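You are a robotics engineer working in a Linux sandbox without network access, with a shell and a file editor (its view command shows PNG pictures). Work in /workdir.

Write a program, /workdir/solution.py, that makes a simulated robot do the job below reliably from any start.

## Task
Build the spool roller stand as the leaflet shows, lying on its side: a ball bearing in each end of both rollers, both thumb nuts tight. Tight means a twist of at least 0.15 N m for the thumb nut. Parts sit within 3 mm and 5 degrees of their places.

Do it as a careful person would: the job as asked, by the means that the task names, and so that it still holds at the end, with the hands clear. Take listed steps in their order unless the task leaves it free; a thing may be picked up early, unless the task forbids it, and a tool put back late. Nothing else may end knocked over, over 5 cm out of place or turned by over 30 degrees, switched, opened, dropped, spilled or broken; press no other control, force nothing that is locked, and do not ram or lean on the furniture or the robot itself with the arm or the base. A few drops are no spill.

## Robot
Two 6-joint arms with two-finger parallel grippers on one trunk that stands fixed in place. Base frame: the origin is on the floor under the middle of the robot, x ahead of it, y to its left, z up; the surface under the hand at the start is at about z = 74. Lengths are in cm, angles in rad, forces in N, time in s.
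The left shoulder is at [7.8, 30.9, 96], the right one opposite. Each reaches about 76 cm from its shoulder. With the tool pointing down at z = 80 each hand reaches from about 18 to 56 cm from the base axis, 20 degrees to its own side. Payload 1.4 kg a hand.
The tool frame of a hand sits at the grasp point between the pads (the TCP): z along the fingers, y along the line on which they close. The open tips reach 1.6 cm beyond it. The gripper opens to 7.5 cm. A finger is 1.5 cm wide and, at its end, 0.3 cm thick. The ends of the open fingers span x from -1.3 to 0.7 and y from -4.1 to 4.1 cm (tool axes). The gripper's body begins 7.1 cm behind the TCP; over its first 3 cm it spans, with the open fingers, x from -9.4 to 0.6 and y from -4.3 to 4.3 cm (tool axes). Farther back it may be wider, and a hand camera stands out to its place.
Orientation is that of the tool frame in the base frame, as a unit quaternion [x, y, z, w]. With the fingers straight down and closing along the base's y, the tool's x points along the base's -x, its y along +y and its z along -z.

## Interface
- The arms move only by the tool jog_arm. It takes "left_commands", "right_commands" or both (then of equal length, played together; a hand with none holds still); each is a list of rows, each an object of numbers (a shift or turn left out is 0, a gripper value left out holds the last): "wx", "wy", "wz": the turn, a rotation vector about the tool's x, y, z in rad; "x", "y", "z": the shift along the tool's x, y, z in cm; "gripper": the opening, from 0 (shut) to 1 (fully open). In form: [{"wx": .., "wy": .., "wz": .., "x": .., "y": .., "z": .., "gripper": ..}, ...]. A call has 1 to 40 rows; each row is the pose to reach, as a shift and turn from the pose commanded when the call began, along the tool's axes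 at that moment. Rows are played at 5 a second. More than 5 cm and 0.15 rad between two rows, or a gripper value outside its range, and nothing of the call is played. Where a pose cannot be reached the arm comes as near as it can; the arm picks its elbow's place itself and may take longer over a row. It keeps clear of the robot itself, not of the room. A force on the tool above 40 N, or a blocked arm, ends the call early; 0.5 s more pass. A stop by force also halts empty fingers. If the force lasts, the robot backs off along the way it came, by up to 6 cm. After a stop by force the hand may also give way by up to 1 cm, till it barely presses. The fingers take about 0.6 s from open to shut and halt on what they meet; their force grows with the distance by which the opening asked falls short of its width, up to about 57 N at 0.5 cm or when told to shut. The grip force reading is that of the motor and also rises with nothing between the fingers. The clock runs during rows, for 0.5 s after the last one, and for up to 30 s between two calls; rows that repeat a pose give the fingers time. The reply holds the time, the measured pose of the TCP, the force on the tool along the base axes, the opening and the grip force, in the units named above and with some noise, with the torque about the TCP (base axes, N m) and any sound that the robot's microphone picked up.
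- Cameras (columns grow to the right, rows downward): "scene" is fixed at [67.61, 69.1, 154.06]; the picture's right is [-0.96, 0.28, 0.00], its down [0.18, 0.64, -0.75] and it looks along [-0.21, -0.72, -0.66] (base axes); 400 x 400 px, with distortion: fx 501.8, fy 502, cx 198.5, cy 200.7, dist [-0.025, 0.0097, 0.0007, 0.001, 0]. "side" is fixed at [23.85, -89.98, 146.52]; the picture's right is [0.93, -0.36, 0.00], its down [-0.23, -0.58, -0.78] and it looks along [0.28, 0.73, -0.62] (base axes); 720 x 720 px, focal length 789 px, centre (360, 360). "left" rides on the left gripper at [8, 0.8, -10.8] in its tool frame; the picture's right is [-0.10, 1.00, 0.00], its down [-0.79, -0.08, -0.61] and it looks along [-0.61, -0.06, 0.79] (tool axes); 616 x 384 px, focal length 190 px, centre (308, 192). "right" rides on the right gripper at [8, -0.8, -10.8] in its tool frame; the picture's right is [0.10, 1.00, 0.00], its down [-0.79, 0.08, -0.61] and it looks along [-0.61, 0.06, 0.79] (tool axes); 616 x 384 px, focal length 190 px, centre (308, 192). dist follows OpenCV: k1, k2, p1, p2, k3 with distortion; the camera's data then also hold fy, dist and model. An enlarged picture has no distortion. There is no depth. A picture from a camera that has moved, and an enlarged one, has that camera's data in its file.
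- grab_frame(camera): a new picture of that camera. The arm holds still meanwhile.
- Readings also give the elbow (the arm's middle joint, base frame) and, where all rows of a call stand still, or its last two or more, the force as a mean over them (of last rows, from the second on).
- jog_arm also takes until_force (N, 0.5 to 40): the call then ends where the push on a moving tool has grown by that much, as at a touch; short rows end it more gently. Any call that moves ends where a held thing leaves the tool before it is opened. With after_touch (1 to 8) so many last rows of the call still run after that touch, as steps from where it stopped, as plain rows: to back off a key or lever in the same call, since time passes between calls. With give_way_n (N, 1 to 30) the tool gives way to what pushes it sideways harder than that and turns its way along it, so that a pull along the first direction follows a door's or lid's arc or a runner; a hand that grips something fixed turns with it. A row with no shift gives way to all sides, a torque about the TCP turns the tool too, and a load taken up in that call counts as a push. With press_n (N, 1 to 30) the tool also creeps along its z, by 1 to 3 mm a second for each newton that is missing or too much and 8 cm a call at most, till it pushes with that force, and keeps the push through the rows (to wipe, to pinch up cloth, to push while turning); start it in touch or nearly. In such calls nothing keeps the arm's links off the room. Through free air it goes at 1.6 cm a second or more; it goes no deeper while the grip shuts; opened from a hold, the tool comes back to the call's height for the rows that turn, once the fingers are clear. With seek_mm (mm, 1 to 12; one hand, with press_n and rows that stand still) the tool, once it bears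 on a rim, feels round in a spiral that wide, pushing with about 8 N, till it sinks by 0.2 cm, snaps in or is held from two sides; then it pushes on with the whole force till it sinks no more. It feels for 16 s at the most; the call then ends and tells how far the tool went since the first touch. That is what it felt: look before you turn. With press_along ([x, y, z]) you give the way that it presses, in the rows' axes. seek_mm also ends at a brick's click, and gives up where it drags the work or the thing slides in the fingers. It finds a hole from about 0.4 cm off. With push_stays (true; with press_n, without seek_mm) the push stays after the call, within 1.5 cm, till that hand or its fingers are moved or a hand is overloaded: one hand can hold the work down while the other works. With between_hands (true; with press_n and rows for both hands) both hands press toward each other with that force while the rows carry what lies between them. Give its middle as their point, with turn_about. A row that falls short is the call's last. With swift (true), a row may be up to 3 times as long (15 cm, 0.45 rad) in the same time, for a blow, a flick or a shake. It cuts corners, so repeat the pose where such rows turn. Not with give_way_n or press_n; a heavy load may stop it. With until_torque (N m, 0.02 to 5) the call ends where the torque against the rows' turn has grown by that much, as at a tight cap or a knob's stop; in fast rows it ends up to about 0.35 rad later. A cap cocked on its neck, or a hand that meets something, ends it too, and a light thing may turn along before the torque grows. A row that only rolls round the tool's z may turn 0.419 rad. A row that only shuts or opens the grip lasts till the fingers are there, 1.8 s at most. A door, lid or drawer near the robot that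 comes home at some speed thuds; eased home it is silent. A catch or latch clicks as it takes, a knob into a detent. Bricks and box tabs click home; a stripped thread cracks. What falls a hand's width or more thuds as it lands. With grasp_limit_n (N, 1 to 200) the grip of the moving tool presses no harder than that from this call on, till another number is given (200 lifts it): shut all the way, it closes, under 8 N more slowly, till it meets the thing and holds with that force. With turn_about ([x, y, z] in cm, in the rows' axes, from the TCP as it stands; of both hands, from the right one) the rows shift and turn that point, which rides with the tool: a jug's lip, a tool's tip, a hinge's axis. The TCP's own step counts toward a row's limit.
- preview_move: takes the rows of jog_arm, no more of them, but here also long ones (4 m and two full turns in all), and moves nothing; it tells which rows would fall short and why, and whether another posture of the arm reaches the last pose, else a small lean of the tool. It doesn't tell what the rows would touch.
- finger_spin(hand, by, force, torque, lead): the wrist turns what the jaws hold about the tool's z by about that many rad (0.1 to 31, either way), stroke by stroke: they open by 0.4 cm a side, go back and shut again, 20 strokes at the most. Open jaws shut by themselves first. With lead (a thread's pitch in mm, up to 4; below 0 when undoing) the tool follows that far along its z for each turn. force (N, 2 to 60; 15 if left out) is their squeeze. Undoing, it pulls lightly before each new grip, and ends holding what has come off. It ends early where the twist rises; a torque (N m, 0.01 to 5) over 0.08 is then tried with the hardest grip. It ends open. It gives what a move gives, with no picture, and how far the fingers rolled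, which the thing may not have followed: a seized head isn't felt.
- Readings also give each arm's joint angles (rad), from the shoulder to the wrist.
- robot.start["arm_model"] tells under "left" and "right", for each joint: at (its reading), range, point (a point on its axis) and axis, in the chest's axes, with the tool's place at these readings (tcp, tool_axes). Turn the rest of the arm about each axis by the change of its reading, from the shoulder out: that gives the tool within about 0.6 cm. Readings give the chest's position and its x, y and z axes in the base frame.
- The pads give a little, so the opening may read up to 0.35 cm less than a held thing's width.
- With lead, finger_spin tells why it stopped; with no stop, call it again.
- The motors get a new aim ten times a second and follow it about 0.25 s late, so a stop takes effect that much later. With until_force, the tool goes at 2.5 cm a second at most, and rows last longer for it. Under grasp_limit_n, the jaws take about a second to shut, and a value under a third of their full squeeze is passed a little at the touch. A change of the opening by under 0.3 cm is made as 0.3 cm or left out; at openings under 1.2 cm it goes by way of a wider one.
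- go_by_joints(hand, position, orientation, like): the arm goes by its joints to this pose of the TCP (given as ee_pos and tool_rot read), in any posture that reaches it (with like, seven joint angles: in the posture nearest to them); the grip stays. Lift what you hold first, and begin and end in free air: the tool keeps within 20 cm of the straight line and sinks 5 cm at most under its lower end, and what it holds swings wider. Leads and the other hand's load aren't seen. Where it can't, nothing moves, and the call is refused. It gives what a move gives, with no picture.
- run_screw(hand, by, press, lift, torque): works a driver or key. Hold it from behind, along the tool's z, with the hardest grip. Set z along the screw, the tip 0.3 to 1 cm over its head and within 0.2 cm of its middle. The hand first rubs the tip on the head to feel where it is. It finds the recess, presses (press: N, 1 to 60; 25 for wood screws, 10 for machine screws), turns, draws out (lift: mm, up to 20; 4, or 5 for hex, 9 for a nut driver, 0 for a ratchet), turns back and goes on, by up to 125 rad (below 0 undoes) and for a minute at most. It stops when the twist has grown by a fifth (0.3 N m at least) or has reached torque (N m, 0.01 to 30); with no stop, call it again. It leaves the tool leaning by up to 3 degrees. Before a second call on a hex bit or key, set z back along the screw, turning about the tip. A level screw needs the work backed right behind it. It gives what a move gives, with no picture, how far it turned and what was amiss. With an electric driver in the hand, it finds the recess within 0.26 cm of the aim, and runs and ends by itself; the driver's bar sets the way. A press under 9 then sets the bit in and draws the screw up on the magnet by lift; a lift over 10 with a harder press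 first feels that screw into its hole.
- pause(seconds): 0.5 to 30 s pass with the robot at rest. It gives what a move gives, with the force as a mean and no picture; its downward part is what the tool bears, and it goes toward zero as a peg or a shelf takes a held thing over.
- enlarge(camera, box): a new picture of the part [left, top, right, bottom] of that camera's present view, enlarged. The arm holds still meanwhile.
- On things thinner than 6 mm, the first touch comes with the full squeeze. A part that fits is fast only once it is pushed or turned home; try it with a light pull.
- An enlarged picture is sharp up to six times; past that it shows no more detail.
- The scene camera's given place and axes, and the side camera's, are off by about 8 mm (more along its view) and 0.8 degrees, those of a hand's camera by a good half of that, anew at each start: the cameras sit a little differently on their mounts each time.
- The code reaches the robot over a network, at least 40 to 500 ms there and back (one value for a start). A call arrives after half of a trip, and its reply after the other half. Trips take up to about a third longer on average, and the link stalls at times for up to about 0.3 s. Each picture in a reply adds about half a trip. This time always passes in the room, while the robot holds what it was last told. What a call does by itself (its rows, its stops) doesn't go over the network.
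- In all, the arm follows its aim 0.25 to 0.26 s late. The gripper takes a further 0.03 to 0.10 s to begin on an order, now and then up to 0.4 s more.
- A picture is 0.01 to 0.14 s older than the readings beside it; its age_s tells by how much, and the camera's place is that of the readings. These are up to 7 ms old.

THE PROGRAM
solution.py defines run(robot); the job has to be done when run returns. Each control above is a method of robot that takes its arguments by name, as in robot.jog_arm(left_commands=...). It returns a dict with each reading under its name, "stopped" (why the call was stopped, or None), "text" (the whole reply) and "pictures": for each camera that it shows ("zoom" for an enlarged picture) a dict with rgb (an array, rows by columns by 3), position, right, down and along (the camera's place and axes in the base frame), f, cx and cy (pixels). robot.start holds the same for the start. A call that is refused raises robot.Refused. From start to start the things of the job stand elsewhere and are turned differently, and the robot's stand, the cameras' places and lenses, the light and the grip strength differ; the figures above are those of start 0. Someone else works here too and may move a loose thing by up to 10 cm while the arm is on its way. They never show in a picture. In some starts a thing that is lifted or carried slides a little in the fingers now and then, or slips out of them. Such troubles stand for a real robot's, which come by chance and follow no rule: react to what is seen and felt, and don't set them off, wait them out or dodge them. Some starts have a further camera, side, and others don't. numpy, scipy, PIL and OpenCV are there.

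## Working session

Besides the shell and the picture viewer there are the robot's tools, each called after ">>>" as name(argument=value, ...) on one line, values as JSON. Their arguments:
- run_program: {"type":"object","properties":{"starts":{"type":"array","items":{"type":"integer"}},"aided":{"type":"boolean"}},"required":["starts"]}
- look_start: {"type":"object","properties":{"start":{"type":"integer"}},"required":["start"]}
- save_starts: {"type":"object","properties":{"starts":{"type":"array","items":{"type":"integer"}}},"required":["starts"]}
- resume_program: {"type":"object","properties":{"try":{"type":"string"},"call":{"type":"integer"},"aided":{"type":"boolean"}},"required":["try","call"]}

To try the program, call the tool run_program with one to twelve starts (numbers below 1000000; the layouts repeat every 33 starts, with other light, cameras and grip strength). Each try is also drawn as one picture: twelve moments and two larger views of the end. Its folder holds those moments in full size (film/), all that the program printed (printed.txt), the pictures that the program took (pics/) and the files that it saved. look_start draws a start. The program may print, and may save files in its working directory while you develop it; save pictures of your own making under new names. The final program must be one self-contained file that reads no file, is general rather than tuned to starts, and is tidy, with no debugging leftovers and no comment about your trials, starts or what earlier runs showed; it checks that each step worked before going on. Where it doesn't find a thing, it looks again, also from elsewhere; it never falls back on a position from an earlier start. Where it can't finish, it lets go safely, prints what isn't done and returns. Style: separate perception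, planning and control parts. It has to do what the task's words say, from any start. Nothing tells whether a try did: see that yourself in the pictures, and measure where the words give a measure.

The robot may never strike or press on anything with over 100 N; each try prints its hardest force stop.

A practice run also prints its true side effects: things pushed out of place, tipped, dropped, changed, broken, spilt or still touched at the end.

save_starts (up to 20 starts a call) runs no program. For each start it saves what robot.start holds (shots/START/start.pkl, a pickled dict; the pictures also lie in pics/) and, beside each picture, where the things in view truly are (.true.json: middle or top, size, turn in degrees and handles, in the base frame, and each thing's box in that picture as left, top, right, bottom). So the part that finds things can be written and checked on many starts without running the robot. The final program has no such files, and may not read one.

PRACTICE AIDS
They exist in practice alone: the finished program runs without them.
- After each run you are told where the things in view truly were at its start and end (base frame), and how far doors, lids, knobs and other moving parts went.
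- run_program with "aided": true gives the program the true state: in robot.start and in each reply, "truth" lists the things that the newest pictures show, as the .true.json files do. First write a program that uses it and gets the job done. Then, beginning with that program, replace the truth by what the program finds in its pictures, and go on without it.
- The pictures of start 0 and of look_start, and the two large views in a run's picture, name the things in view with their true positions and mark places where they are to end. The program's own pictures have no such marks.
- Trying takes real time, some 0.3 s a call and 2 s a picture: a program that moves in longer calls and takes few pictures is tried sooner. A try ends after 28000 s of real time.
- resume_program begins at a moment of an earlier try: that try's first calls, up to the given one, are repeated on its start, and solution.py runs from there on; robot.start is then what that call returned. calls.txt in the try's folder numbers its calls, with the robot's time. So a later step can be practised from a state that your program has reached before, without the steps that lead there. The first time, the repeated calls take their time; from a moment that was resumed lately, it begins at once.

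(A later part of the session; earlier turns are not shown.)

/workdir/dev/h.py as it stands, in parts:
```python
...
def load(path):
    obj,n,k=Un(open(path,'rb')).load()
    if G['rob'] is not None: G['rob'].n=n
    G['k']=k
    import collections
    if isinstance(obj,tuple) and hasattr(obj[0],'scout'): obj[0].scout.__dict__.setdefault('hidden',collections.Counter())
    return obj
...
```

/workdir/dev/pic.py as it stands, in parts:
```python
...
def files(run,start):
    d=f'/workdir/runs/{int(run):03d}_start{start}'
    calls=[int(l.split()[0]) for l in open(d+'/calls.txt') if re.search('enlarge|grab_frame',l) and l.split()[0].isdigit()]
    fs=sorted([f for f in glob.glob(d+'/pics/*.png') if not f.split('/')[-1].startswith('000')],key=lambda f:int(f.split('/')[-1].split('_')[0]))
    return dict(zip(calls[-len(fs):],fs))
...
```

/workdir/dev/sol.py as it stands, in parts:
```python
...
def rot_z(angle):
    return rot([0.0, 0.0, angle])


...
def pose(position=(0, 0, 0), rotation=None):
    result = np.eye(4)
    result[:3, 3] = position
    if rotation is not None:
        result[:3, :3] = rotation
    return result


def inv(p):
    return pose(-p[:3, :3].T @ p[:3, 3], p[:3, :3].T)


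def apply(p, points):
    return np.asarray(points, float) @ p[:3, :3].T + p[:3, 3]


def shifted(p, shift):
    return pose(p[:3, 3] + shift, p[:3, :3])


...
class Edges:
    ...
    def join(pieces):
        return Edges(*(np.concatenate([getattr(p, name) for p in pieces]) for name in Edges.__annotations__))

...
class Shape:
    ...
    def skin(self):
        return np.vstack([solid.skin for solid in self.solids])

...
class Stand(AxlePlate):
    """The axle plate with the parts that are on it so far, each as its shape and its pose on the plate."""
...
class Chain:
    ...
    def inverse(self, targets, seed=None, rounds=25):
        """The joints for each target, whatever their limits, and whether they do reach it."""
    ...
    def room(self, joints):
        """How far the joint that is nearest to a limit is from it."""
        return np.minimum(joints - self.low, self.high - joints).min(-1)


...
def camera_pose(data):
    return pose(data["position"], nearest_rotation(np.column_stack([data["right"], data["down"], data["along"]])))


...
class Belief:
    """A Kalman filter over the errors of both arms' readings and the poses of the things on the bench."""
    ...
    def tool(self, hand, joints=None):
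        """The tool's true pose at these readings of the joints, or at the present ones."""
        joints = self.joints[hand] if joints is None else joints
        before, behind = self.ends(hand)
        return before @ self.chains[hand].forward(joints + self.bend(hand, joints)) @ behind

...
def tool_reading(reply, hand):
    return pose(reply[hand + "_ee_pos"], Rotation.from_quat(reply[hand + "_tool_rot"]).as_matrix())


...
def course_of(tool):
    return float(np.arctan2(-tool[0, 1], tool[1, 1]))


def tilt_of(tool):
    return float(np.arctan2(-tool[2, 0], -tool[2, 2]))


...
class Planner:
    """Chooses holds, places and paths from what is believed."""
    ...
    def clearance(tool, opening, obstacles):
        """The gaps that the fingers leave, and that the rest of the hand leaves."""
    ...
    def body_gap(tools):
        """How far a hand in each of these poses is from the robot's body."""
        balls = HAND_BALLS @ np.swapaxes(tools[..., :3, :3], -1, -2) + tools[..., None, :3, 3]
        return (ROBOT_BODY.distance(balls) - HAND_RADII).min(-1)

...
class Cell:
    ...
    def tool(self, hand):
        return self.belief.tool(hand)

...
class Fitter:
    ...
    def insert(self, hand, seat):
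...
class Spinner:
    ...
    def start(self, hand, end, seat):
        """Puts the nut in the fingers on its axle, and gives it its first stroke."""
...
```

View /workdir/runs/048_start437/film.png

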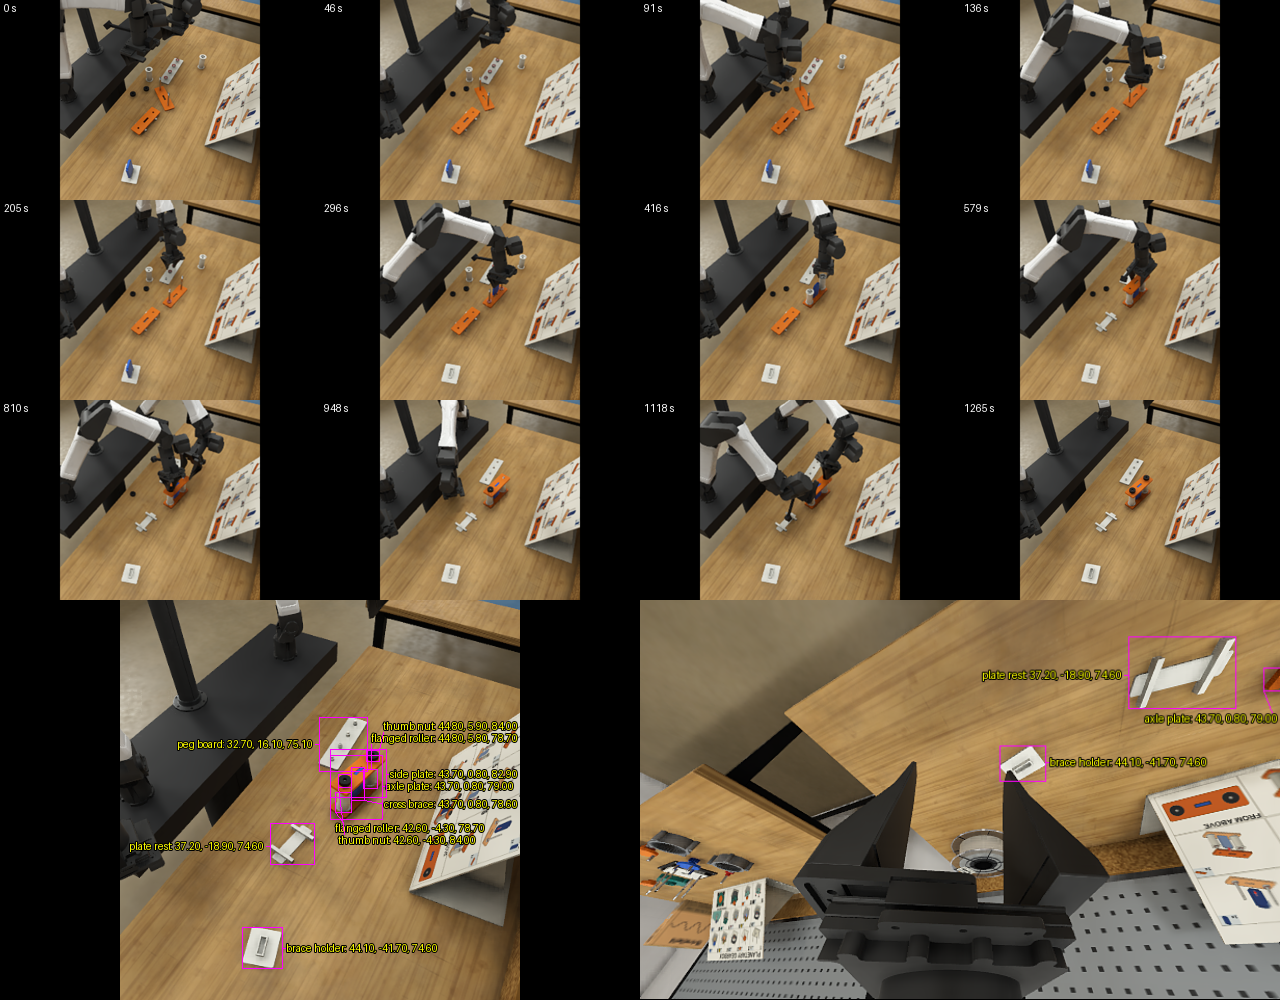

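View /workdir/runs/048_start431/film.png

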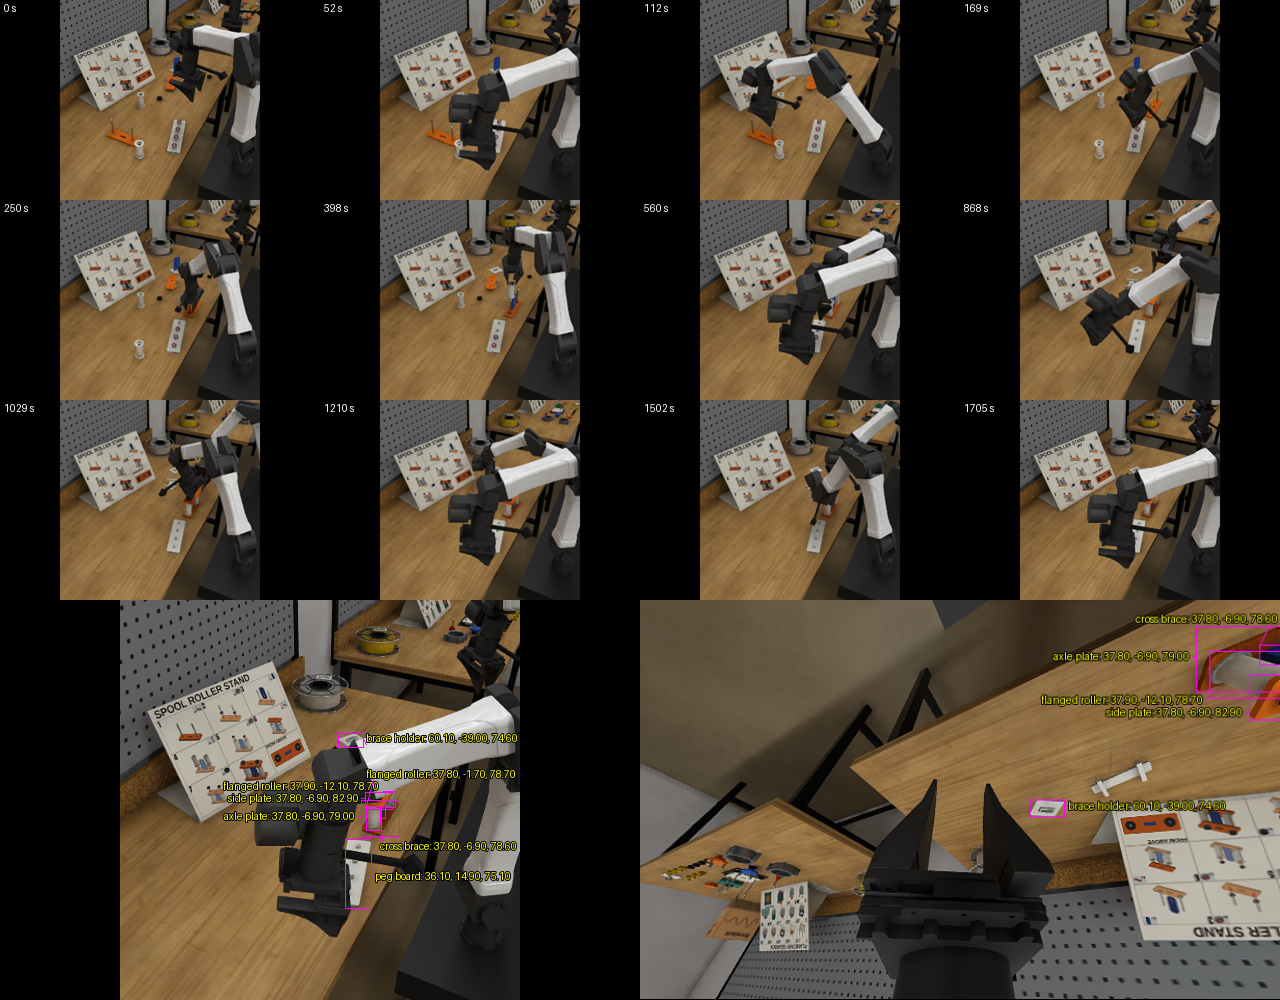

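```bash
cd /workdir; cat dev/pic.py; python3 - <<'EOF'
import json,glob,numpy as np,re
R='/workdir/runs/048_start431'
T={int(l.split()[0]):(float(l.split()[1]),l.split()[3]) for l in open(R+'/calls.txt') if l[0].isdigit()}
last=None
for f in sorted(glob.glob(R+'/pics/*.json')):
    n=int(f.split('/')[-1].split('_')[0]); d=json.load(open(f))
    if n and 200<n<480: print(n,f.split('_')[-1][:-5][0],T.get(n,(0,))[0],np.round(d['position']).astype(int).tolist(),end=' | ')
EOF
```

```text
"""pic.py RUN START cols scale CALL... -> view/a.png (pictures taken at or just before these calls)"""
import sys,glob,re,cv2,numpy as np
def files(run,start):
    d=f'/workdir/runs/{int(run):03d}_start{start}'
    calls=[int(l.split()[0]) for l in open(d+'/calls.txt') if re.search('enlarge|grab_frame',l) and l.split()[0].isdigit()]
    fs=sorted([f for f in glob.glob(d+'/pics/*.png') if not f.split('/')[-1].startswith('000')],key=lambda f:int(f.split('/')[-1].split('_')[0]))
    return dict(zip(calls[-len(fs):],fs))
if __name__=='__main__':
    m=files(*sys.argv[1:3]); cols=int(sys.argv[3]); sc=float(sys.argv[4]); ims=[]
    for c in sys.argv[5:]:
        k=max(k for k in m if k<=int(c)); im=cv2.imread(m[k]); h,w=int(384*sc),int(616*sc)
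        s=min(h/im.shape[0],w/im.shape[1]); im=cv2.resize(im,None,fx=s,fy=s,interpolation=cv2.INTER_AREA); o=np.zeros((h,w,3),np.uint8); o[:im.shape[0],:im.shape[1]]=im[:h,:w]
        cv2.putText(o,str(k),(3,14),0,.5,(0,255,255)); ims.append(o)
    while len(ims)%cols: ims.append(ims[0]*0)
    cv2.imwrite('/workdir/view/a.png',np.vstack([np.hstack(ims[i:i+cols]) for i in range(0,len(ims),cols)]))
201 z 423.4 [25, -6, 91] | 202 z 424.9 [25, -6, 91] | 206 l 443.4 [35, 33, 97] | 208 z 444.5 [35, 33, 93] | 211 z 451.3 [35, 33, 91] | 214 z 455.7 [35, 33, 93] | 217 z 465.2 [32, 8, 103] | 218 z 465.4 [32, 8, 103] | 220 z 469.1 [32, 8, 101] | 221 z 469.4 [32, 8, 101] | 223 z 472.8 [32, 9, 102] | 224 z 472.9 [32, 9, 102] | 226 z 476.8 [32, 9, 102] | 227 z 476.9 [32, 9, 102] | 229 z 482.1 [32, 9, 100] | 230 z 484.8 [32, 9, 100] | 234 z 489.6 [32, 8, 92] | 235 z 489.8 [32, 8, 92] | 238 z 504.9 [32, 8, 93] | 239 z 505.1 [32, 8, 93] | 244 r 514.4 [49, -4, 90] | 246 z 518.9 [49, -4, 87] | 249 z 525.7 [49, -4, 84] | 252 z 529.3 [49, -4, 86] | 254 z 532.8 [29, -24, 95] | 255 z 533.0 [29, -24, 95] | 258 z 536.3 [29, -24, 94] | 259 z 536.6 [29, -24, 94] | 261 z 540.9 [29, -24, 94] | 262 z 541.1 [29, -24, 94] | 264 z 550.9 [29, -24, 93] | 265 z 559.6 [29, -24, 93] | 268 z 565.8 [29, -24, 85] | 269 z 565.9 [29, -24, 85] | 272 z 570.5 [29, -24, 86] | 273 z 572.9 [29, -24, 86] | 277 l 582.6 [25, 26, 98] | 279 z 586.1 [25, 26, 90] | 282 z 590.0 [25, 26, 87] | 285 z 593.1 [25, 26, 90] | 287 z 593.6 [32, 8, 97] | 289 z 598.0 [32, 8, 97] | 291 z 598.6 [32, 8, 96] | 292 z 607.0 [32, 8, 96] | 294 z 611.7 [32, 8, 95] | 295 z 611.9 [32, 8, 95] | 297 z 616.2 [32, 8, 94] | 298 z 616.5 [32, 8, 94] | 301 z 621.4 [32, 7, 95] | 302 z 630.3 [33, 7, 95] | 307 r 638.8 [28, 7, 95] | 309 z 641.9 [28, 7, 87] | 312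 z 645.5 [28, 8, 84] | 315 z 648.9 [28, 8, 86] | 317 z 649.3 [26, -18, 93] | 318 z 652.2 [26, -18, 93] | 320 z 654.1 [26, -18, 92] | 321 z 654.4 [26, -18, 92] | 324 z 675.4 [26, -18, 91] | 325 z 679.9 [26, -18, 91] | 327 z 682.7 [26, -18, 90] | 328 z 684.4 [26, -18, 90] | 331 z 689.2 [26, -17, 91] | 332 z 689.3 [26, -17, 91] | 334 r 693.3 [54, -14, 98] | 336 z 696.1 [54, -14, 89] | 339 z 712.8 [54, -14, 86] | 343 z 718.5 [54, -14, 88] | 346 z 732.4 [28, -17, 96] | 347 z 732.6 [28, -17, 96] | 349 z 738.4 [36, -17, 96] | 350 z 738.6 [36, -17, 96] | 352 z 744.5 [36, -17, 95] | 353 z 744.8 [36, -17, 95] | 355 z 752.7 [36, -17, 94] | 356 z 753.0 [36, -17, 94] | 358 z 780.3 [36, -17, 93] | 359 z 780.5 [36, -17, 93] | 363 z 789.8 [36, -17, 94] | 364 z 789.9 [36, -17, 94] | 367 l 794.9 [45, 3, 92] | 369 z 801.2 [45, 3, 82] | 372 z 808.8 [45, 2, 79] | 376 z 817.1 [45, 3, 82] | 384 r 843.8 [29, -12, 102] | 385 z 844.0 [29, -12, 102] | 387 r 848.5 [38, -14, 100] | 389 r 857.5 [49, -27, 99] | 392 r 868.2 [37, 3, 100] | 394 r 872.4 [41, -15, 101] | 395 z 875.2 [41, -15, 101] | 397 r 877.5 [49, -27, 100] | 398 z 880.2 [49, -27, 100] | 400 r 888.1 [40, -1, 100] | 401 z 888.3 [40, -1, 100] | 402 z 888.6 [40, -1, 100] | 405 r 892.4 [30, -40, 98] | 407 z 895.7 [30, -40, 89] | 410 z 899.3 [30, -40, 86] | 413 z 902.9 [30, -40, 89] | 415 r 905.7 [29, -26, 98] | 417 z 912.3 [29, -25, 88] | 422 z 931.9 [30, -26, 98] | 427 l 956.4 [29, -13, 91] | 429 z 971.7 [29, -13, 82] | 432 z 987.6 [29, -13, 79] | 435 z 1003.2 [29, -14, 82] | 440 r 1022.2 [36, -28, 90] | 442 z 1037.1 [36, -28, 85] | 445 z 1052.6 [36, -28, 82] | 449 z 1068.9 [26, -8, 91] | 450 z 1076.2 [26, -8, 91] | 452 z 1084.8 [26, -7, 90] | 453 z 1092.0 [26, -7, 90] | 455 z 1100.5 [26, -7, 89] | 456 z 1107.7 [26, -7, 89] | 458 z 1114.0 [26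, -7, 90] | 459 z 1119.8 [26, -7, 90] | 461 z 1125.5 [25, -7, 90] | 462 z 1129.8 [25, -7, 90] | 465 z 1139.8 [45, 10, 89] | 466 z 1145.1 [45, 10, 89] | 469 z 1151.9 [26, -7, 91] | 473 z 1166.3 [26, -7, 91] | 476 z 1181.7 [26, -7, 91] | 
```

```bash
cd /workdir; sed -n 366,440p runs/048_start431/calls.txt | tr '\n' ';'; ls runs/048_start431/film; python3 dev/pic.py 48 431 4 0.62 367 372 376 384 387 389 392 395 398 402 405 410 413 415 417 422 427 432 435 440
```

```text
366 794.7 s jog_arm;367 794.9 s enlarge;368 801.1 s jog_arm;369 801.2 s grab_frame;370 805.9 s jog_arm;371 806.1 s enlarge;372 808.8 s jog_arm;373 810.9 s jog_arm;374 813.5 s jog_arm;375 817.0 s jog_arm;376 817.1 s enlarge;377 823.1 s jog_arm;378 832.0 s jog_arm;379 834.1 s jog_arm;380 834.4 s grab_frame;381 838.9 s jog_arm;382 839.1 s enlarge;383 842.1 s jog_arm;384 843.8 s jog_arm;385 844.0 s enlarge;386 846.4 s jog_arm;387 848.5 s jog_arm;388 848.7 s enlarge;389 857.5 s jog_arm;390 859.4 s jog_arm;391 867.9 s jog_arm;392 868.2 s grab_frame;393 872.1 s jog_arm;394 872.4 s enlarge;395 875.2 s jog_arm;396 877.4 s jog_arm;397 877.5 s enlarge;398 880.2 s jog_arm;399 881.3 s jog_arm;400 888.1 s jog_arm;401 888.3 s enlarge;402 888.6 s enlarge;403 891.9 s jog_arm;404 892.1 s enlarge;405 892.4 s enlarge;406 895.5 s jog_arm;407 895.7 s enlarge;408 896.0 s enlarge;409 899.1 s jog_arm;410 899.3 s enlarge;411 899.5 s enlarge;412 902.7 s jog_arm;413 902.9 s enlarge;414 903.4 s enlarge;415 905.7 s jog_arm;416 912.0 s jog_arm;417 912.3 s enlarge;418 912.6 s enlarge;419 921.9 s jog_arm;420 922.1 s enlarge;421 925.2 s jog_arm;422 931.9 s jog_arm;423 940.2 s jog_arm;424 940.4 s enlarge;425 947.4 s jog_arm;426 956.2 s jog_arm;427 956.4 s enlarge;428 963.4 s jog_arm;429 971.7 s jog_arm;430 972.0 s enlarge;431 978.9 s jog_arm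;432 987.6 s jog_arm;433 987.8 s enlarge;434 994.9 s jog_arm;435 1003.2 s jog_arm;436 1003.5 s enlarge;437 1010.5 s jog_arm;438 1019.0 s jog_arm;439 1019.2 s enlarge;440 1022.2 s jog_arm;00_0s.png
01_52s.png
02_112s.png
03_169s.png
04_250s.png
05_398s.png
06_560s.png
07_868s.png
08_1029s.png
09_1210s.png
10_1502s.png
11_1705s.png
```

View /workdir/view/a.png

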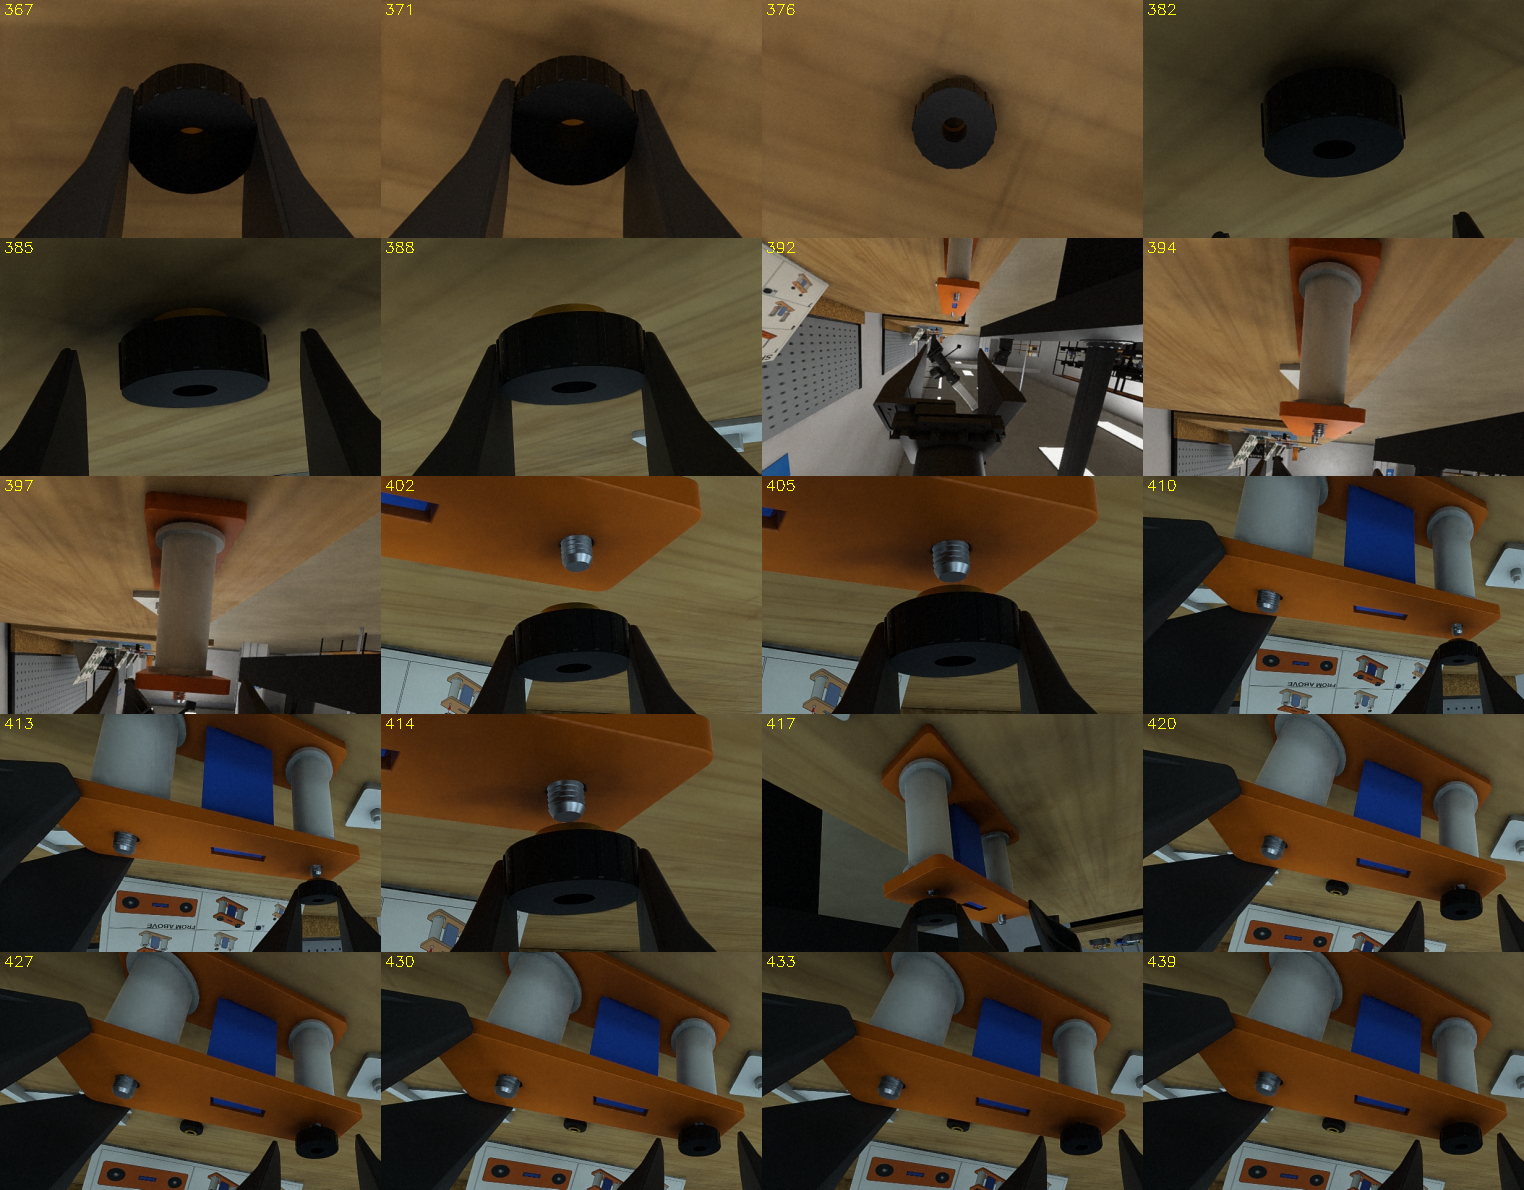

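```bash
cd /workdir; python3 - <<'EOF'
import sys,json,numpy as np; sys.path.insert(0,'dev'); import pic
m=pic.files(48,431)
T={int(l.split()[0]):float(l.split()[1]) for l in open('runs/048_start431/calls.txt') if l[0].isdigit()}
for c,f in m.items():
    if 255<c<380: print(c,f.split('_')[-1][0],T[c],np.round(json.load(open(f[:-3]+'json'))['position']).astype(int).tolist(),end=' | ')
EOF
python3 dev/pic.py 48 431 5 0.5 276 280 284 288 292 296 299 302 306 310 314 318 322 326 330 334 338 342 346 350 354 358 361 364 367
```

```text
256 z 533.2 [32, 8, 95] | 258 z 536.3 [32, 8, 94] | 259 z 536.6 [32, 8, 94] | 262 z 541.1 [32, 7, 95] | 263 z 541.4 [33, 7, 95] | 267 r 561.3 [28, 7, 95] | 269 z 565.9 [28, 7, 87] | 272 z 570.5 [28, 8, 84] | 275 z 575.4 [28, 8, 86] | 277 z 582.6 [26, -18, 93] | 278 z 582.9 [26, -18, 93] | 280 z 586.3 [26, -18, 92] | 281 z 586.6 [26, -18, 92] | 283 z 590.2 [26, -18, 91] | 284 z 590.5 [26, -18, 91] | 286 z 593.3 [26, -18, 90] | 287 z 593.6 [26, -18, 90] | 290 z 598.2 [26, -17, 91] | 291 z 598.6 [26, -17, 91] | 293 r 607.2 [54, -14, 98] | 295 z 611.9 [54, -14, 89] | 298 z 616.5 [54, -14, 86] | 301 z 621.4 [54, -14, 88] | 304 z 633.4 [28, -17, 96] | 305 z 633.7 [28, -17, 96] | 307 z 638.8 [36, -17, 96] | 308 z 639.0 [36, -17, 96] | 310 z 642.2 [36, -17, 95] | 311 z 642.4 [36, -17, 95] | 313 z 645.7 [36, -17, 94] | 314 z 646.0 [36, -17, 94] | 316 z 649.1 [36, -17, 93] | 317 z 649.3 [36, -17, 93] | 320 z 654.1 [36, -17, 94] | 321 z 654.4 [36, -17, 94] | 324 l 675.4 [45, 3, 92] | 326 z 680.0 [45, 3, 82] | 329 z 684.6 [45, 2, 79] | 332 z 689.3 [45, 3, 82] | 340 r 713.0 [29, -12, 102] | 341 z 713.3 [29, -12, 102] | 343 r 718.5 [38, -14, 100] | 345 r 724.4 [49, -27, 99] | 347 r 732.6 [37, 3, 100] | 349 r 738.4 [41, -15, 101] | 350 z 738.6 [41, -15, 101]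 | 352 r 744.5 [49, -27, 100] | 353 z 744.8 [49, -27, 100] | 355 r 752.7 [40, -1, 100] | 356 z 753.0 [40, -1, 100] | 357 z 770.1 [40, -1, 100] | 359 r 780.5 [30, -40, 98] | 361 z 785.2 [30, -40, 89] | 364 z 789.9 [30, -40, 86] | 367 z 794.9 [30, -40, 89] | 369 r 801.2 [29, -26, 98] | 371 z 806.1 [29, -25, 88] | 376 z 817.1 [30, -26, 98] | 
```

View /workdir/view/a.png

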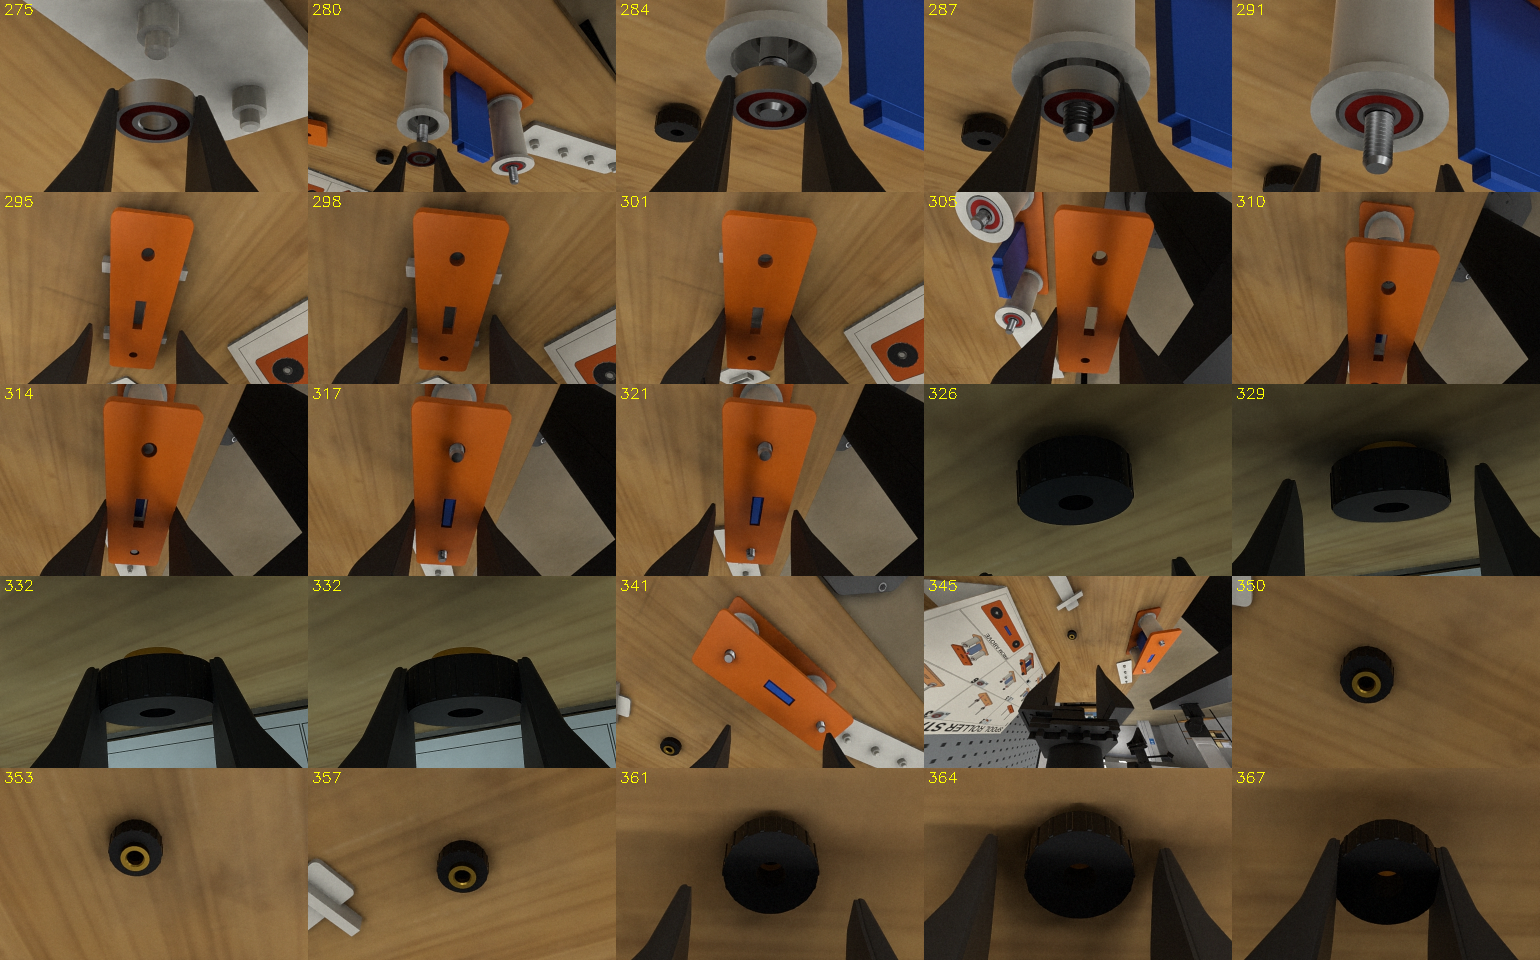

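```bash
cd /workdir; python3 - <<'EOF'
import sys,json,numpy as np; sys.path.insert(0,'dev'); import pic
m=pic.files(48,431)
T={int(l.split()[0]):float(l.split()[1]) for l in open('runs/048_start431/calls.txt') if l[0].isdigit()}
for c,f in m.items():
    if 470<c<570: print(c,f.split('_')[-1][0],T[c],np.round(json.load(open(f[:-3]+'json'))['position']).astype(int).tolist(),end=' | ')
EOF
echo; sed -n 332,341p runs/048_start431/calls.txt | tr '\n' ';'; echo; sed -n 478,560p runs/048_start431/calls.txt | tr '\n' ';' | sed 's/jog_arm/j/g; s/enlarge/e/g; s/grab_frame/g/g'
python3 dev/pic.py 48 431 5 0.5 484 487 490 493 496 499 502 505 508 511 514 517 520 523 526 529 532 535 538 541 544 547 550 553 556
```

```text
476 r 1181.7 [43, -16, 90] | 478 z 1186.3 [43, -16, 81] | 481 z 1191.0 [43, -15, 78] | 484 z 1195.8 [43, -15, 80] | 486 r 1205.0 [48, -7, 102] | 488 z 1209.8 [49, -6, 92] | 493 z 1220.7 [48, -6, 101] | 496 r 1233.3 [48, -8, 101] | 500 z 1248.0 [48, -8, 94] | 507 r 1270.9 [30, -11, 102] | 508 z 1271.2 [30, -11, 102] | 510 r 1282.4 [48, -8, 101] | 512 z 1287.2 [48, -8, 94] | 519 r 1309.5 [30, -11, 102] | 520 z 1309.8 [30, -11, 102] | 523 l 1329.5 [43, 6, 94] | 525 z 1334.2 [43, 6, 86] | 528 z 1339.1 [43, 6, 82] | 531 z 1343.8 [43, 6, 84] | 534 l 1355.5 [49, 4, 101] | 536 z 1360.4 [49, 4, 91] | 541 z 1371.2 [50, 3, 100] | 544 r 1387.9 [47, -9, 92] | 546 z 1392.7 [47, -8, 84] | 549 z 1397.2 [47, -8, 81] | 552 z 1402.0 [47, -8, 83] | 555 l 1418.8 [37, 15, 89] | 557 z 1422.8 [37, 15, 85] | 560 z 1427.9 [37, 15, 81] | 564 z 1440.8 [44, -22, 92] | 565 z 1441.1 [44, -22, 92] | 567 z 1444.6 [44, -23, 91] | 568 z 1444.9 [44, -23, 91] | 
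332 689.3 s enlarge;333 691.2 s jog_arm;334 693.3 s jog_arm;335 695.0 s jog_arm;336 696.1 s jog_arm;337 704.8 s jog_arm;338 705.8 s jog_arm;339 712.8 s jog_arm;340 713.0 s grab_frame;341 713.3 s enlarge;
478 1186.3 s e;479 1189.1 s j;480 1190.8 s j;481 1191.0 s e;482 1193.5 s j;483 1195.6 s j;484 1195.8 s e;485 1204.8 s j;486 1205.0 s g;487 1209.6 s j;488 1209.8 s e;489 1212.5 s j;490 1214.6 s j;491 1216.9 s j;492 1220.4 s j;493 1220.7 s e;494 1230.4 s j;495 1233.1 s j;496 1233.3 s g;497 1237.8 s j;498 1242.8 s j;499 1247.8 s j;500 1248.0 s e;501 1250.0 s j;502 1251.2 s j;503 1253.4 s j;504 1262.2 s j;505 1263.8 s j;506 1270.7 s j;507 1270.9 s g;508 1271.2 s e;509 1282.3 s j;510 1282.4 s g;511 1287.0 s j;512 1287.2 s e;513 1288.7 s j;514 1289.8 s j;515 1292.1 s j;516 1300.8 s j;517 1302.3 s j;518 1309.3 s j;519 1309.5 s g;520 1309.8 s e;521 1321.0 s j;522 1329.3 s j;523 1329.5 s g;524 1334.0 s j;525 1334.2 s e;526 1336.8 s j;527 1338.9 s j;528 1339.1 s e;529 1341.6 s j;530 1343.7 s j;531 1343.8 s e;532 1352.8 s j;533 1355.4 s j;534 1355.5 s g;535 1360.2 s j;536 1360.4 s e;537 1363.0 s j;538 1365.4 s j;539 1367.5 s j;540 1371.0 s j;541 1371.2 s e;542 1379.0 s j;543 1387.7 s j;544 1387.9 s g;545 1392.5 s j;546 1392.7 s e;547 1395.3 s j;548 1397.0 s j;549 1397.2 s e;550 1399.7 s j;551 1401.8 s j;552 1402.0 s e;553 1410.2 s j;554 1418.6 s j;555 1418.8 s g;556 1422.6 s j;557 1422.8 s e;558 1425.6 s j;559 1427.7 s j;560 1427.9 s e;
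```

View /workdir/view/a.png

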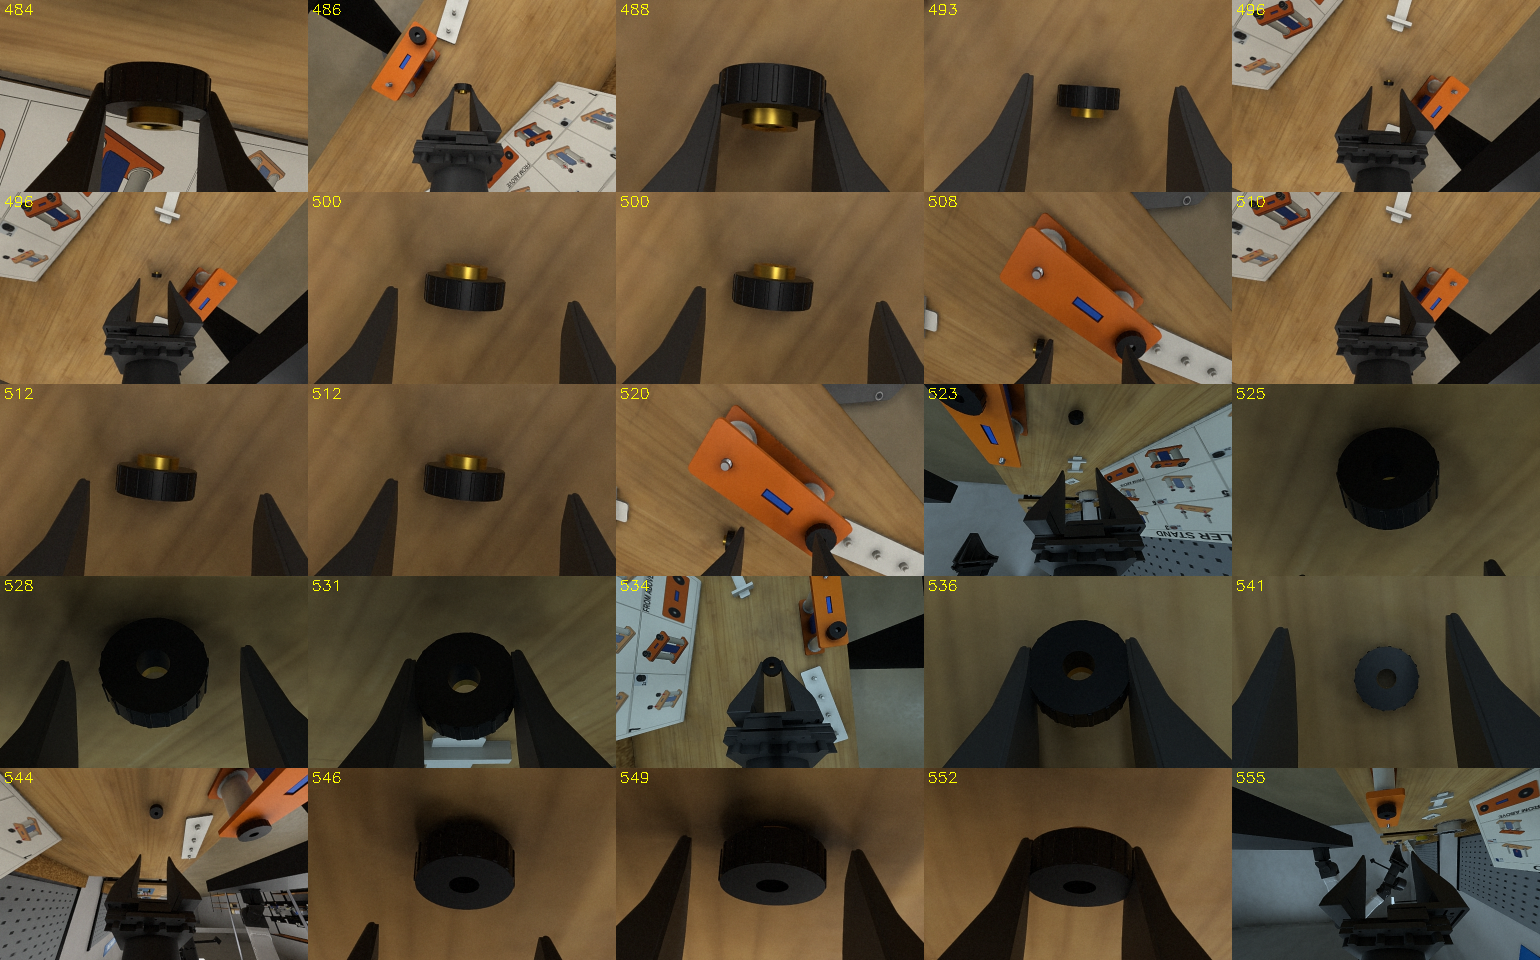

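```bash
cd /workdir; cd dev; cat > t_431.py <<'EOF'
import sys,json,glob,pickle,numpy as np, pic, sol as S
np.set_printoptions(precision=2,suppress=True,linewidth=200)
m=pic.files(48,431)
st=None
for f in sorted(glob.glob('/workdir/shots/*/start.pkl')):
    if int(f.split('/')[-2])%33==431%33: st=pickle.load(open(f,'rb')); print(f); break
st=st or pickle.load(open(sorted(glob.glob('/workdir/shots/*/start.pkl'))[0],'rb'))
b=S.Belief(st); mount=S.inv(S.tool_reading(st,'right'))@S.camera_pose(st['pictures']['right'])
stand=S.Stand([(s.shape,s.pose) for s in S.SEATS]+[(S.NUT,S.pose((5.2,0,9.3)))])
pts=S.apply(S.pose((37.8,-6.9,74),S.rot_z(91*S.DEG)),stand.skin())
for c in (481,488,496,500,512):
    d=json.load(open(m[c][:-3]+'json')); cam=S.camera_pose(d); tool=cam@S.inv(mount)
    print(c,'cam',cam[:3,3],'f',round(d['f']),'tool',tool[:3,3],'tilt %.0f course %.0f'%(S.tilt_of(tool)/S.DEG,S.course_of(tool)/S.DEG))
    for dz in (0,-.9,-3):
        t=S.shifted(tool,S.UP*dz); q,ok=b.chains['right'].inverse(t)
        print('    ',dz,q,ok,'room %.2f'%b.chains['right'].room(q),'gaps',np.array(S.Planner.clearance(t,4.6,(pts,np.zeros((0,3))))),'body %.1f'%S.Planner.body_gap(t))
EOF
python3 t_431.py
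```

```text
/workdir/shots/2/start.pkl
481 cam [ 43.25 -15.49  77.73] f 1141 tool [ 55.66 -10.52  76.39] tilt 47 course 18
     0 [ 0.35  0.82  1.8  -0.29  1.52  0.1 ] True room 1.24 gaps [ 9.   -0.03] body 24.5
     -0.9 [ 0.35  0.84  1.8  -0.32  1.52  0.1 ] True room 1.22 gaps [ 0.   -0.43] body 24.5
     -3 [ 0.35  0.9   1.79 -0.37  1.52  0.1 ] True room 1.16 gaps [ 0.   -2.53] body 24.5
488 cam [48.82 -5.87 91.85] f 1141 tool [48.84 -6.5  78.43] tilt -35 course -68
     0 [0.24 1.25 0.86 1.21 0.99 1.39] True room 0.33 gaps [4.37 4.25] body 27.6
     -0.9 [0.24 1.27 0.86 1.19 0.99 1.39] True room 0.34 gaps [4.41 3.48] body 27.6
     -3 [0.24 1.31 0.85 1.15 0.99 1.39] True room 0.33 gaps [0.   1.38] body 27.6
496 cam [ 48.07  -8.2  101.02] f 190 tool [47.64 -4.57 88.1 ] tilt -22 course 112
     0 [ 0.76  1.05  0.75  1.37  1.97 -1.16] True room 0.17 gaps [4.2  6.08] body 21.7
     -0.9 [ 0.76  1.05  0.79  1.33  1.97 -1.16] True room 0.20 gaps [3.59 5.25] body 21.7
     -3 [ 0.76  1.06  0.85  1.26  1.97 -1.16] True room 0.28 gaps [1.99 3.38] body 21.7
500 cam [48.43 -8.11 94.33] f 1141 tool [47.09 -5.04 81.32] tilt -23 course 113
     0 [ 0.76  1.14  0.86  1.24  1.96 -1.18] True room 0.30 gaps [-0.36  1.17] body 21.1
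     -0.9 [ 0.76  1.15  0.88  1.21  1.96 -1.18] True room 0.32 gaps [-0.76  0.67] body 21.1
     -3 [ 0.76  1.18  0.9   1.16  1.96 -1.18] True room 0.38 gaps [-0.47 -0.69] body 21.1
512 cam [48.39 -8.03 94.36] f 1141 tool [47.05 -5.03 81.34] tilt -23 course 113
     0 [ 0.76  1.14  0.86  1.24  1.96 -1.18] True room 0.29 gaps [-0.38  1.13] body 21.0
     -0.9 [ 0.76  1.15  0.88  1.22  1.96 -1.18] True room 0.32 gaps [-0.81  0.66] body 21.0
     -3 [ 0.76  1.18  0.9   1.16  1.96 -1.18] True room 0.37 gaps [-0.47 -0.74] body 21.0
```

```bash
cd /workdir; cat > dev/wide.py <<'EOF'
"""wide.py RUN START...: the wide pictures after the survey"""
import sys,json,numpy as np; sys.path.insert(0,'/workdir/dev'); import pic
for s in sys.argv[2:]:
    m=pic.files(sys.argv[1],s)
    w=[(c,f.split('_')[-1][0],np.round(json.load(open(f[:-3]+'json'))['position']).astype(int).tolist()) for c,f in m.items() if 'zoom' not in f]
    print(s,len(w),' '.join(f'{c}{h}({p[0]},{p[1]},{p[2]})' for c,h,p in w[10:]))
EOF
python3 dev/wide.py 48 $(seq 430 441)
```

```text
430 35 39r(31,-3,97) 52r(36,-9,102) 55r(32,2,102) 58r(30,-3,97) 68r(33,-17,104) 78l(26,22,95) 105l(27,17,96) 133r(31,-41,96) 166l(46,22,96) 174r(30,-9,103) 178l(42,24,101) 181l(50,46,97) 184l(39,21,96) 226l(51,23,93) 259l(25,25,97) 272r(30,-9,103) 276l(24,25,102) 279l(25,16,103) 282l(25,25,97) 308l(22,27,97) 335r(45,-25,98) 373r(44,-16,95) 384l(35,18,90) 454l(23,-3,96) 466r(36,-23,90)
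431 46 43l(43,25,98) 53l(35,8,105) 62l(23,26,96) 75r(29,-12,102) 79l(25,26,103) 82l(26,18,103) 85l(30,16,96) 115r(30,3,96) 143r(50,-33,94) 173l(35,33,97) 208r(49,-4,90) 239l(25,26,98) 267r(28,7,95) 293r(54,-14,98) 324l(45,3,92) 340r(29,-12,102) 343r(38,-14,100) 345r(49,-27,99) 347r(37,3,100) 349r(41,-15,101) 352r(49,-27,100) 355r(40,-1,100) 359r(30,-40,98) 369r(29,-26,98) 380l(29,-13,91) 392r(36,-28,90) 476r(43,-16,90) 486r(48,-7,102) 496r(48,-8,101) 507r(30,-11,102) 510r(48,-8,101) 519r(30,-11,102) 523l(43,6,94) 534l(49,4,101) 544r(47,-9,92) 555l(37,15,89)
432 24 42l(46,21,96) 52l(29,10,103) 61l(45,24,96) 97l(37,38,96) 125r(30,-18,96) 158l(28,41,95) 189l(29,29,97) 216l(40,32,97) 242l(44,29,98) 269r(48,-20,98) 304r(55,-20,91) 315l(39,18,89) 397l(40,23,93) 408r(39,-23,90)
433 24 38r(38,-9,97) 48r(26,-11,104) 59r(28,6,96) 92r(25,2,96) 137r(22,-43,97) 166r(32,-5,97) 194l(41,26,97) 224l(24,24,95) 253l(28,28,98) 286r(54,-36,98) 318r(33,-35,95) 329l(30,10,90) 401l(22,-15,94) 414r(41,-28,90)
434 24 46r(34,-30,97) 56r(37,-9,103) 65r(32,0,95) 94l(32,18,96) 123r(44,-36,97) 159l(34,41,91) 187l(45,8,94) 222r(37,7,93) 249l(34,26,96) 276r(56,-29,98) 311r(34,-37,96) 322l(44,15,90) 401l(31,4,91) 412r(53,-25,90)
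435 24 39l(39,4,96) 49l(39,16,103) 60r(26,5,95) 97l(24,28,97) 125r(35,-44,96) 158l(46,20,95) 191l(29,29,97) 224l(24,34,97) 250l(23,37,97) 289r(52,-14,98) 319r(24,-8,93) 330l(43,20,90) 407l(51,6,92) 418r(38,-20,90)
436 26 37r(34,-8,97) 47r(26,-12,104) 56r(27,4,96) 87l(22,25,96) 124r(22,-32,97) 154l(21,38,97) 190l(41,13,97) 235l(22,31,97) 279l(22,28,97) 310r(49,-24,97) 354r(24,-29,95) 365l(37,19,90) 438r(17,-32,100) 448r(22,-20,100) 459l(23,-8,96) 471r(32,-22,90)
437 24 38r(38,-15,98) 48r(32,-6,104) 57r(28,-1,96) 85l(23,20,96) 131r(34,-46,97) 161r(19,-4,97) 192l(34,28,97) 225l(23,25,97) 263l(22,26,97) 290r(37,-29,98) 322r(24,-13,96) 333l(46,21,90) 420l(17,-3,99) 431r(40,-19,90)
438 24 37r(26,-6,97) 47r(29,-16,104) 56r(23,9,96) 83r(24,4,96) 111r(19,-33,96) 138l(39,16,97) 171l(31,19,97) 204l(24,35,97) 236l(19,32,99) 266r(39,-25,98) 298r(24,-36,96) 310l(41,17,90) 382l(46,5,93) 393r(31,-22,90)
439 24 36r(28,-7,97) 46r(30,0,104) 55r(27,8,96) 89l(23,26,96) 123r(45,-40,96) 150l(43,15,96) 180l(34,36,97) 210l(24,29,97) 236l(25,32,97) 266r(53,-29,97) 295r(28,-26,95) 306l(40,20,90) 378l(24,-8,96) 390r(41,-21,90)
440 24 45l(29,8,97) 55l(33,6,104) 64l(31,31,96) 91l(31,27,95) 120r(24,-32,96) 153l(22,21,96) 180l(27,42,94) 208l(35,24,97) 234l(34,21,95) 268r(48,-24,98) 300l(49,7,92) 313r(40,-28,90) 391r(20,-39,99) 402l(31,12,90)
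441 24 39l(29,12,98) 49l(29,-1,104) 58l(23,36,96) 91l(22,31,96) 124r(22,-21,96) 166l(39,31,96) 202l(38,20,97) 232l(22,25,97) 258l(23,34,97) 285r(56,-31,96) 314r(29,-36,95) 325l(40,20,90) 399l(26,4,96) 411r(40,-21,89)
```

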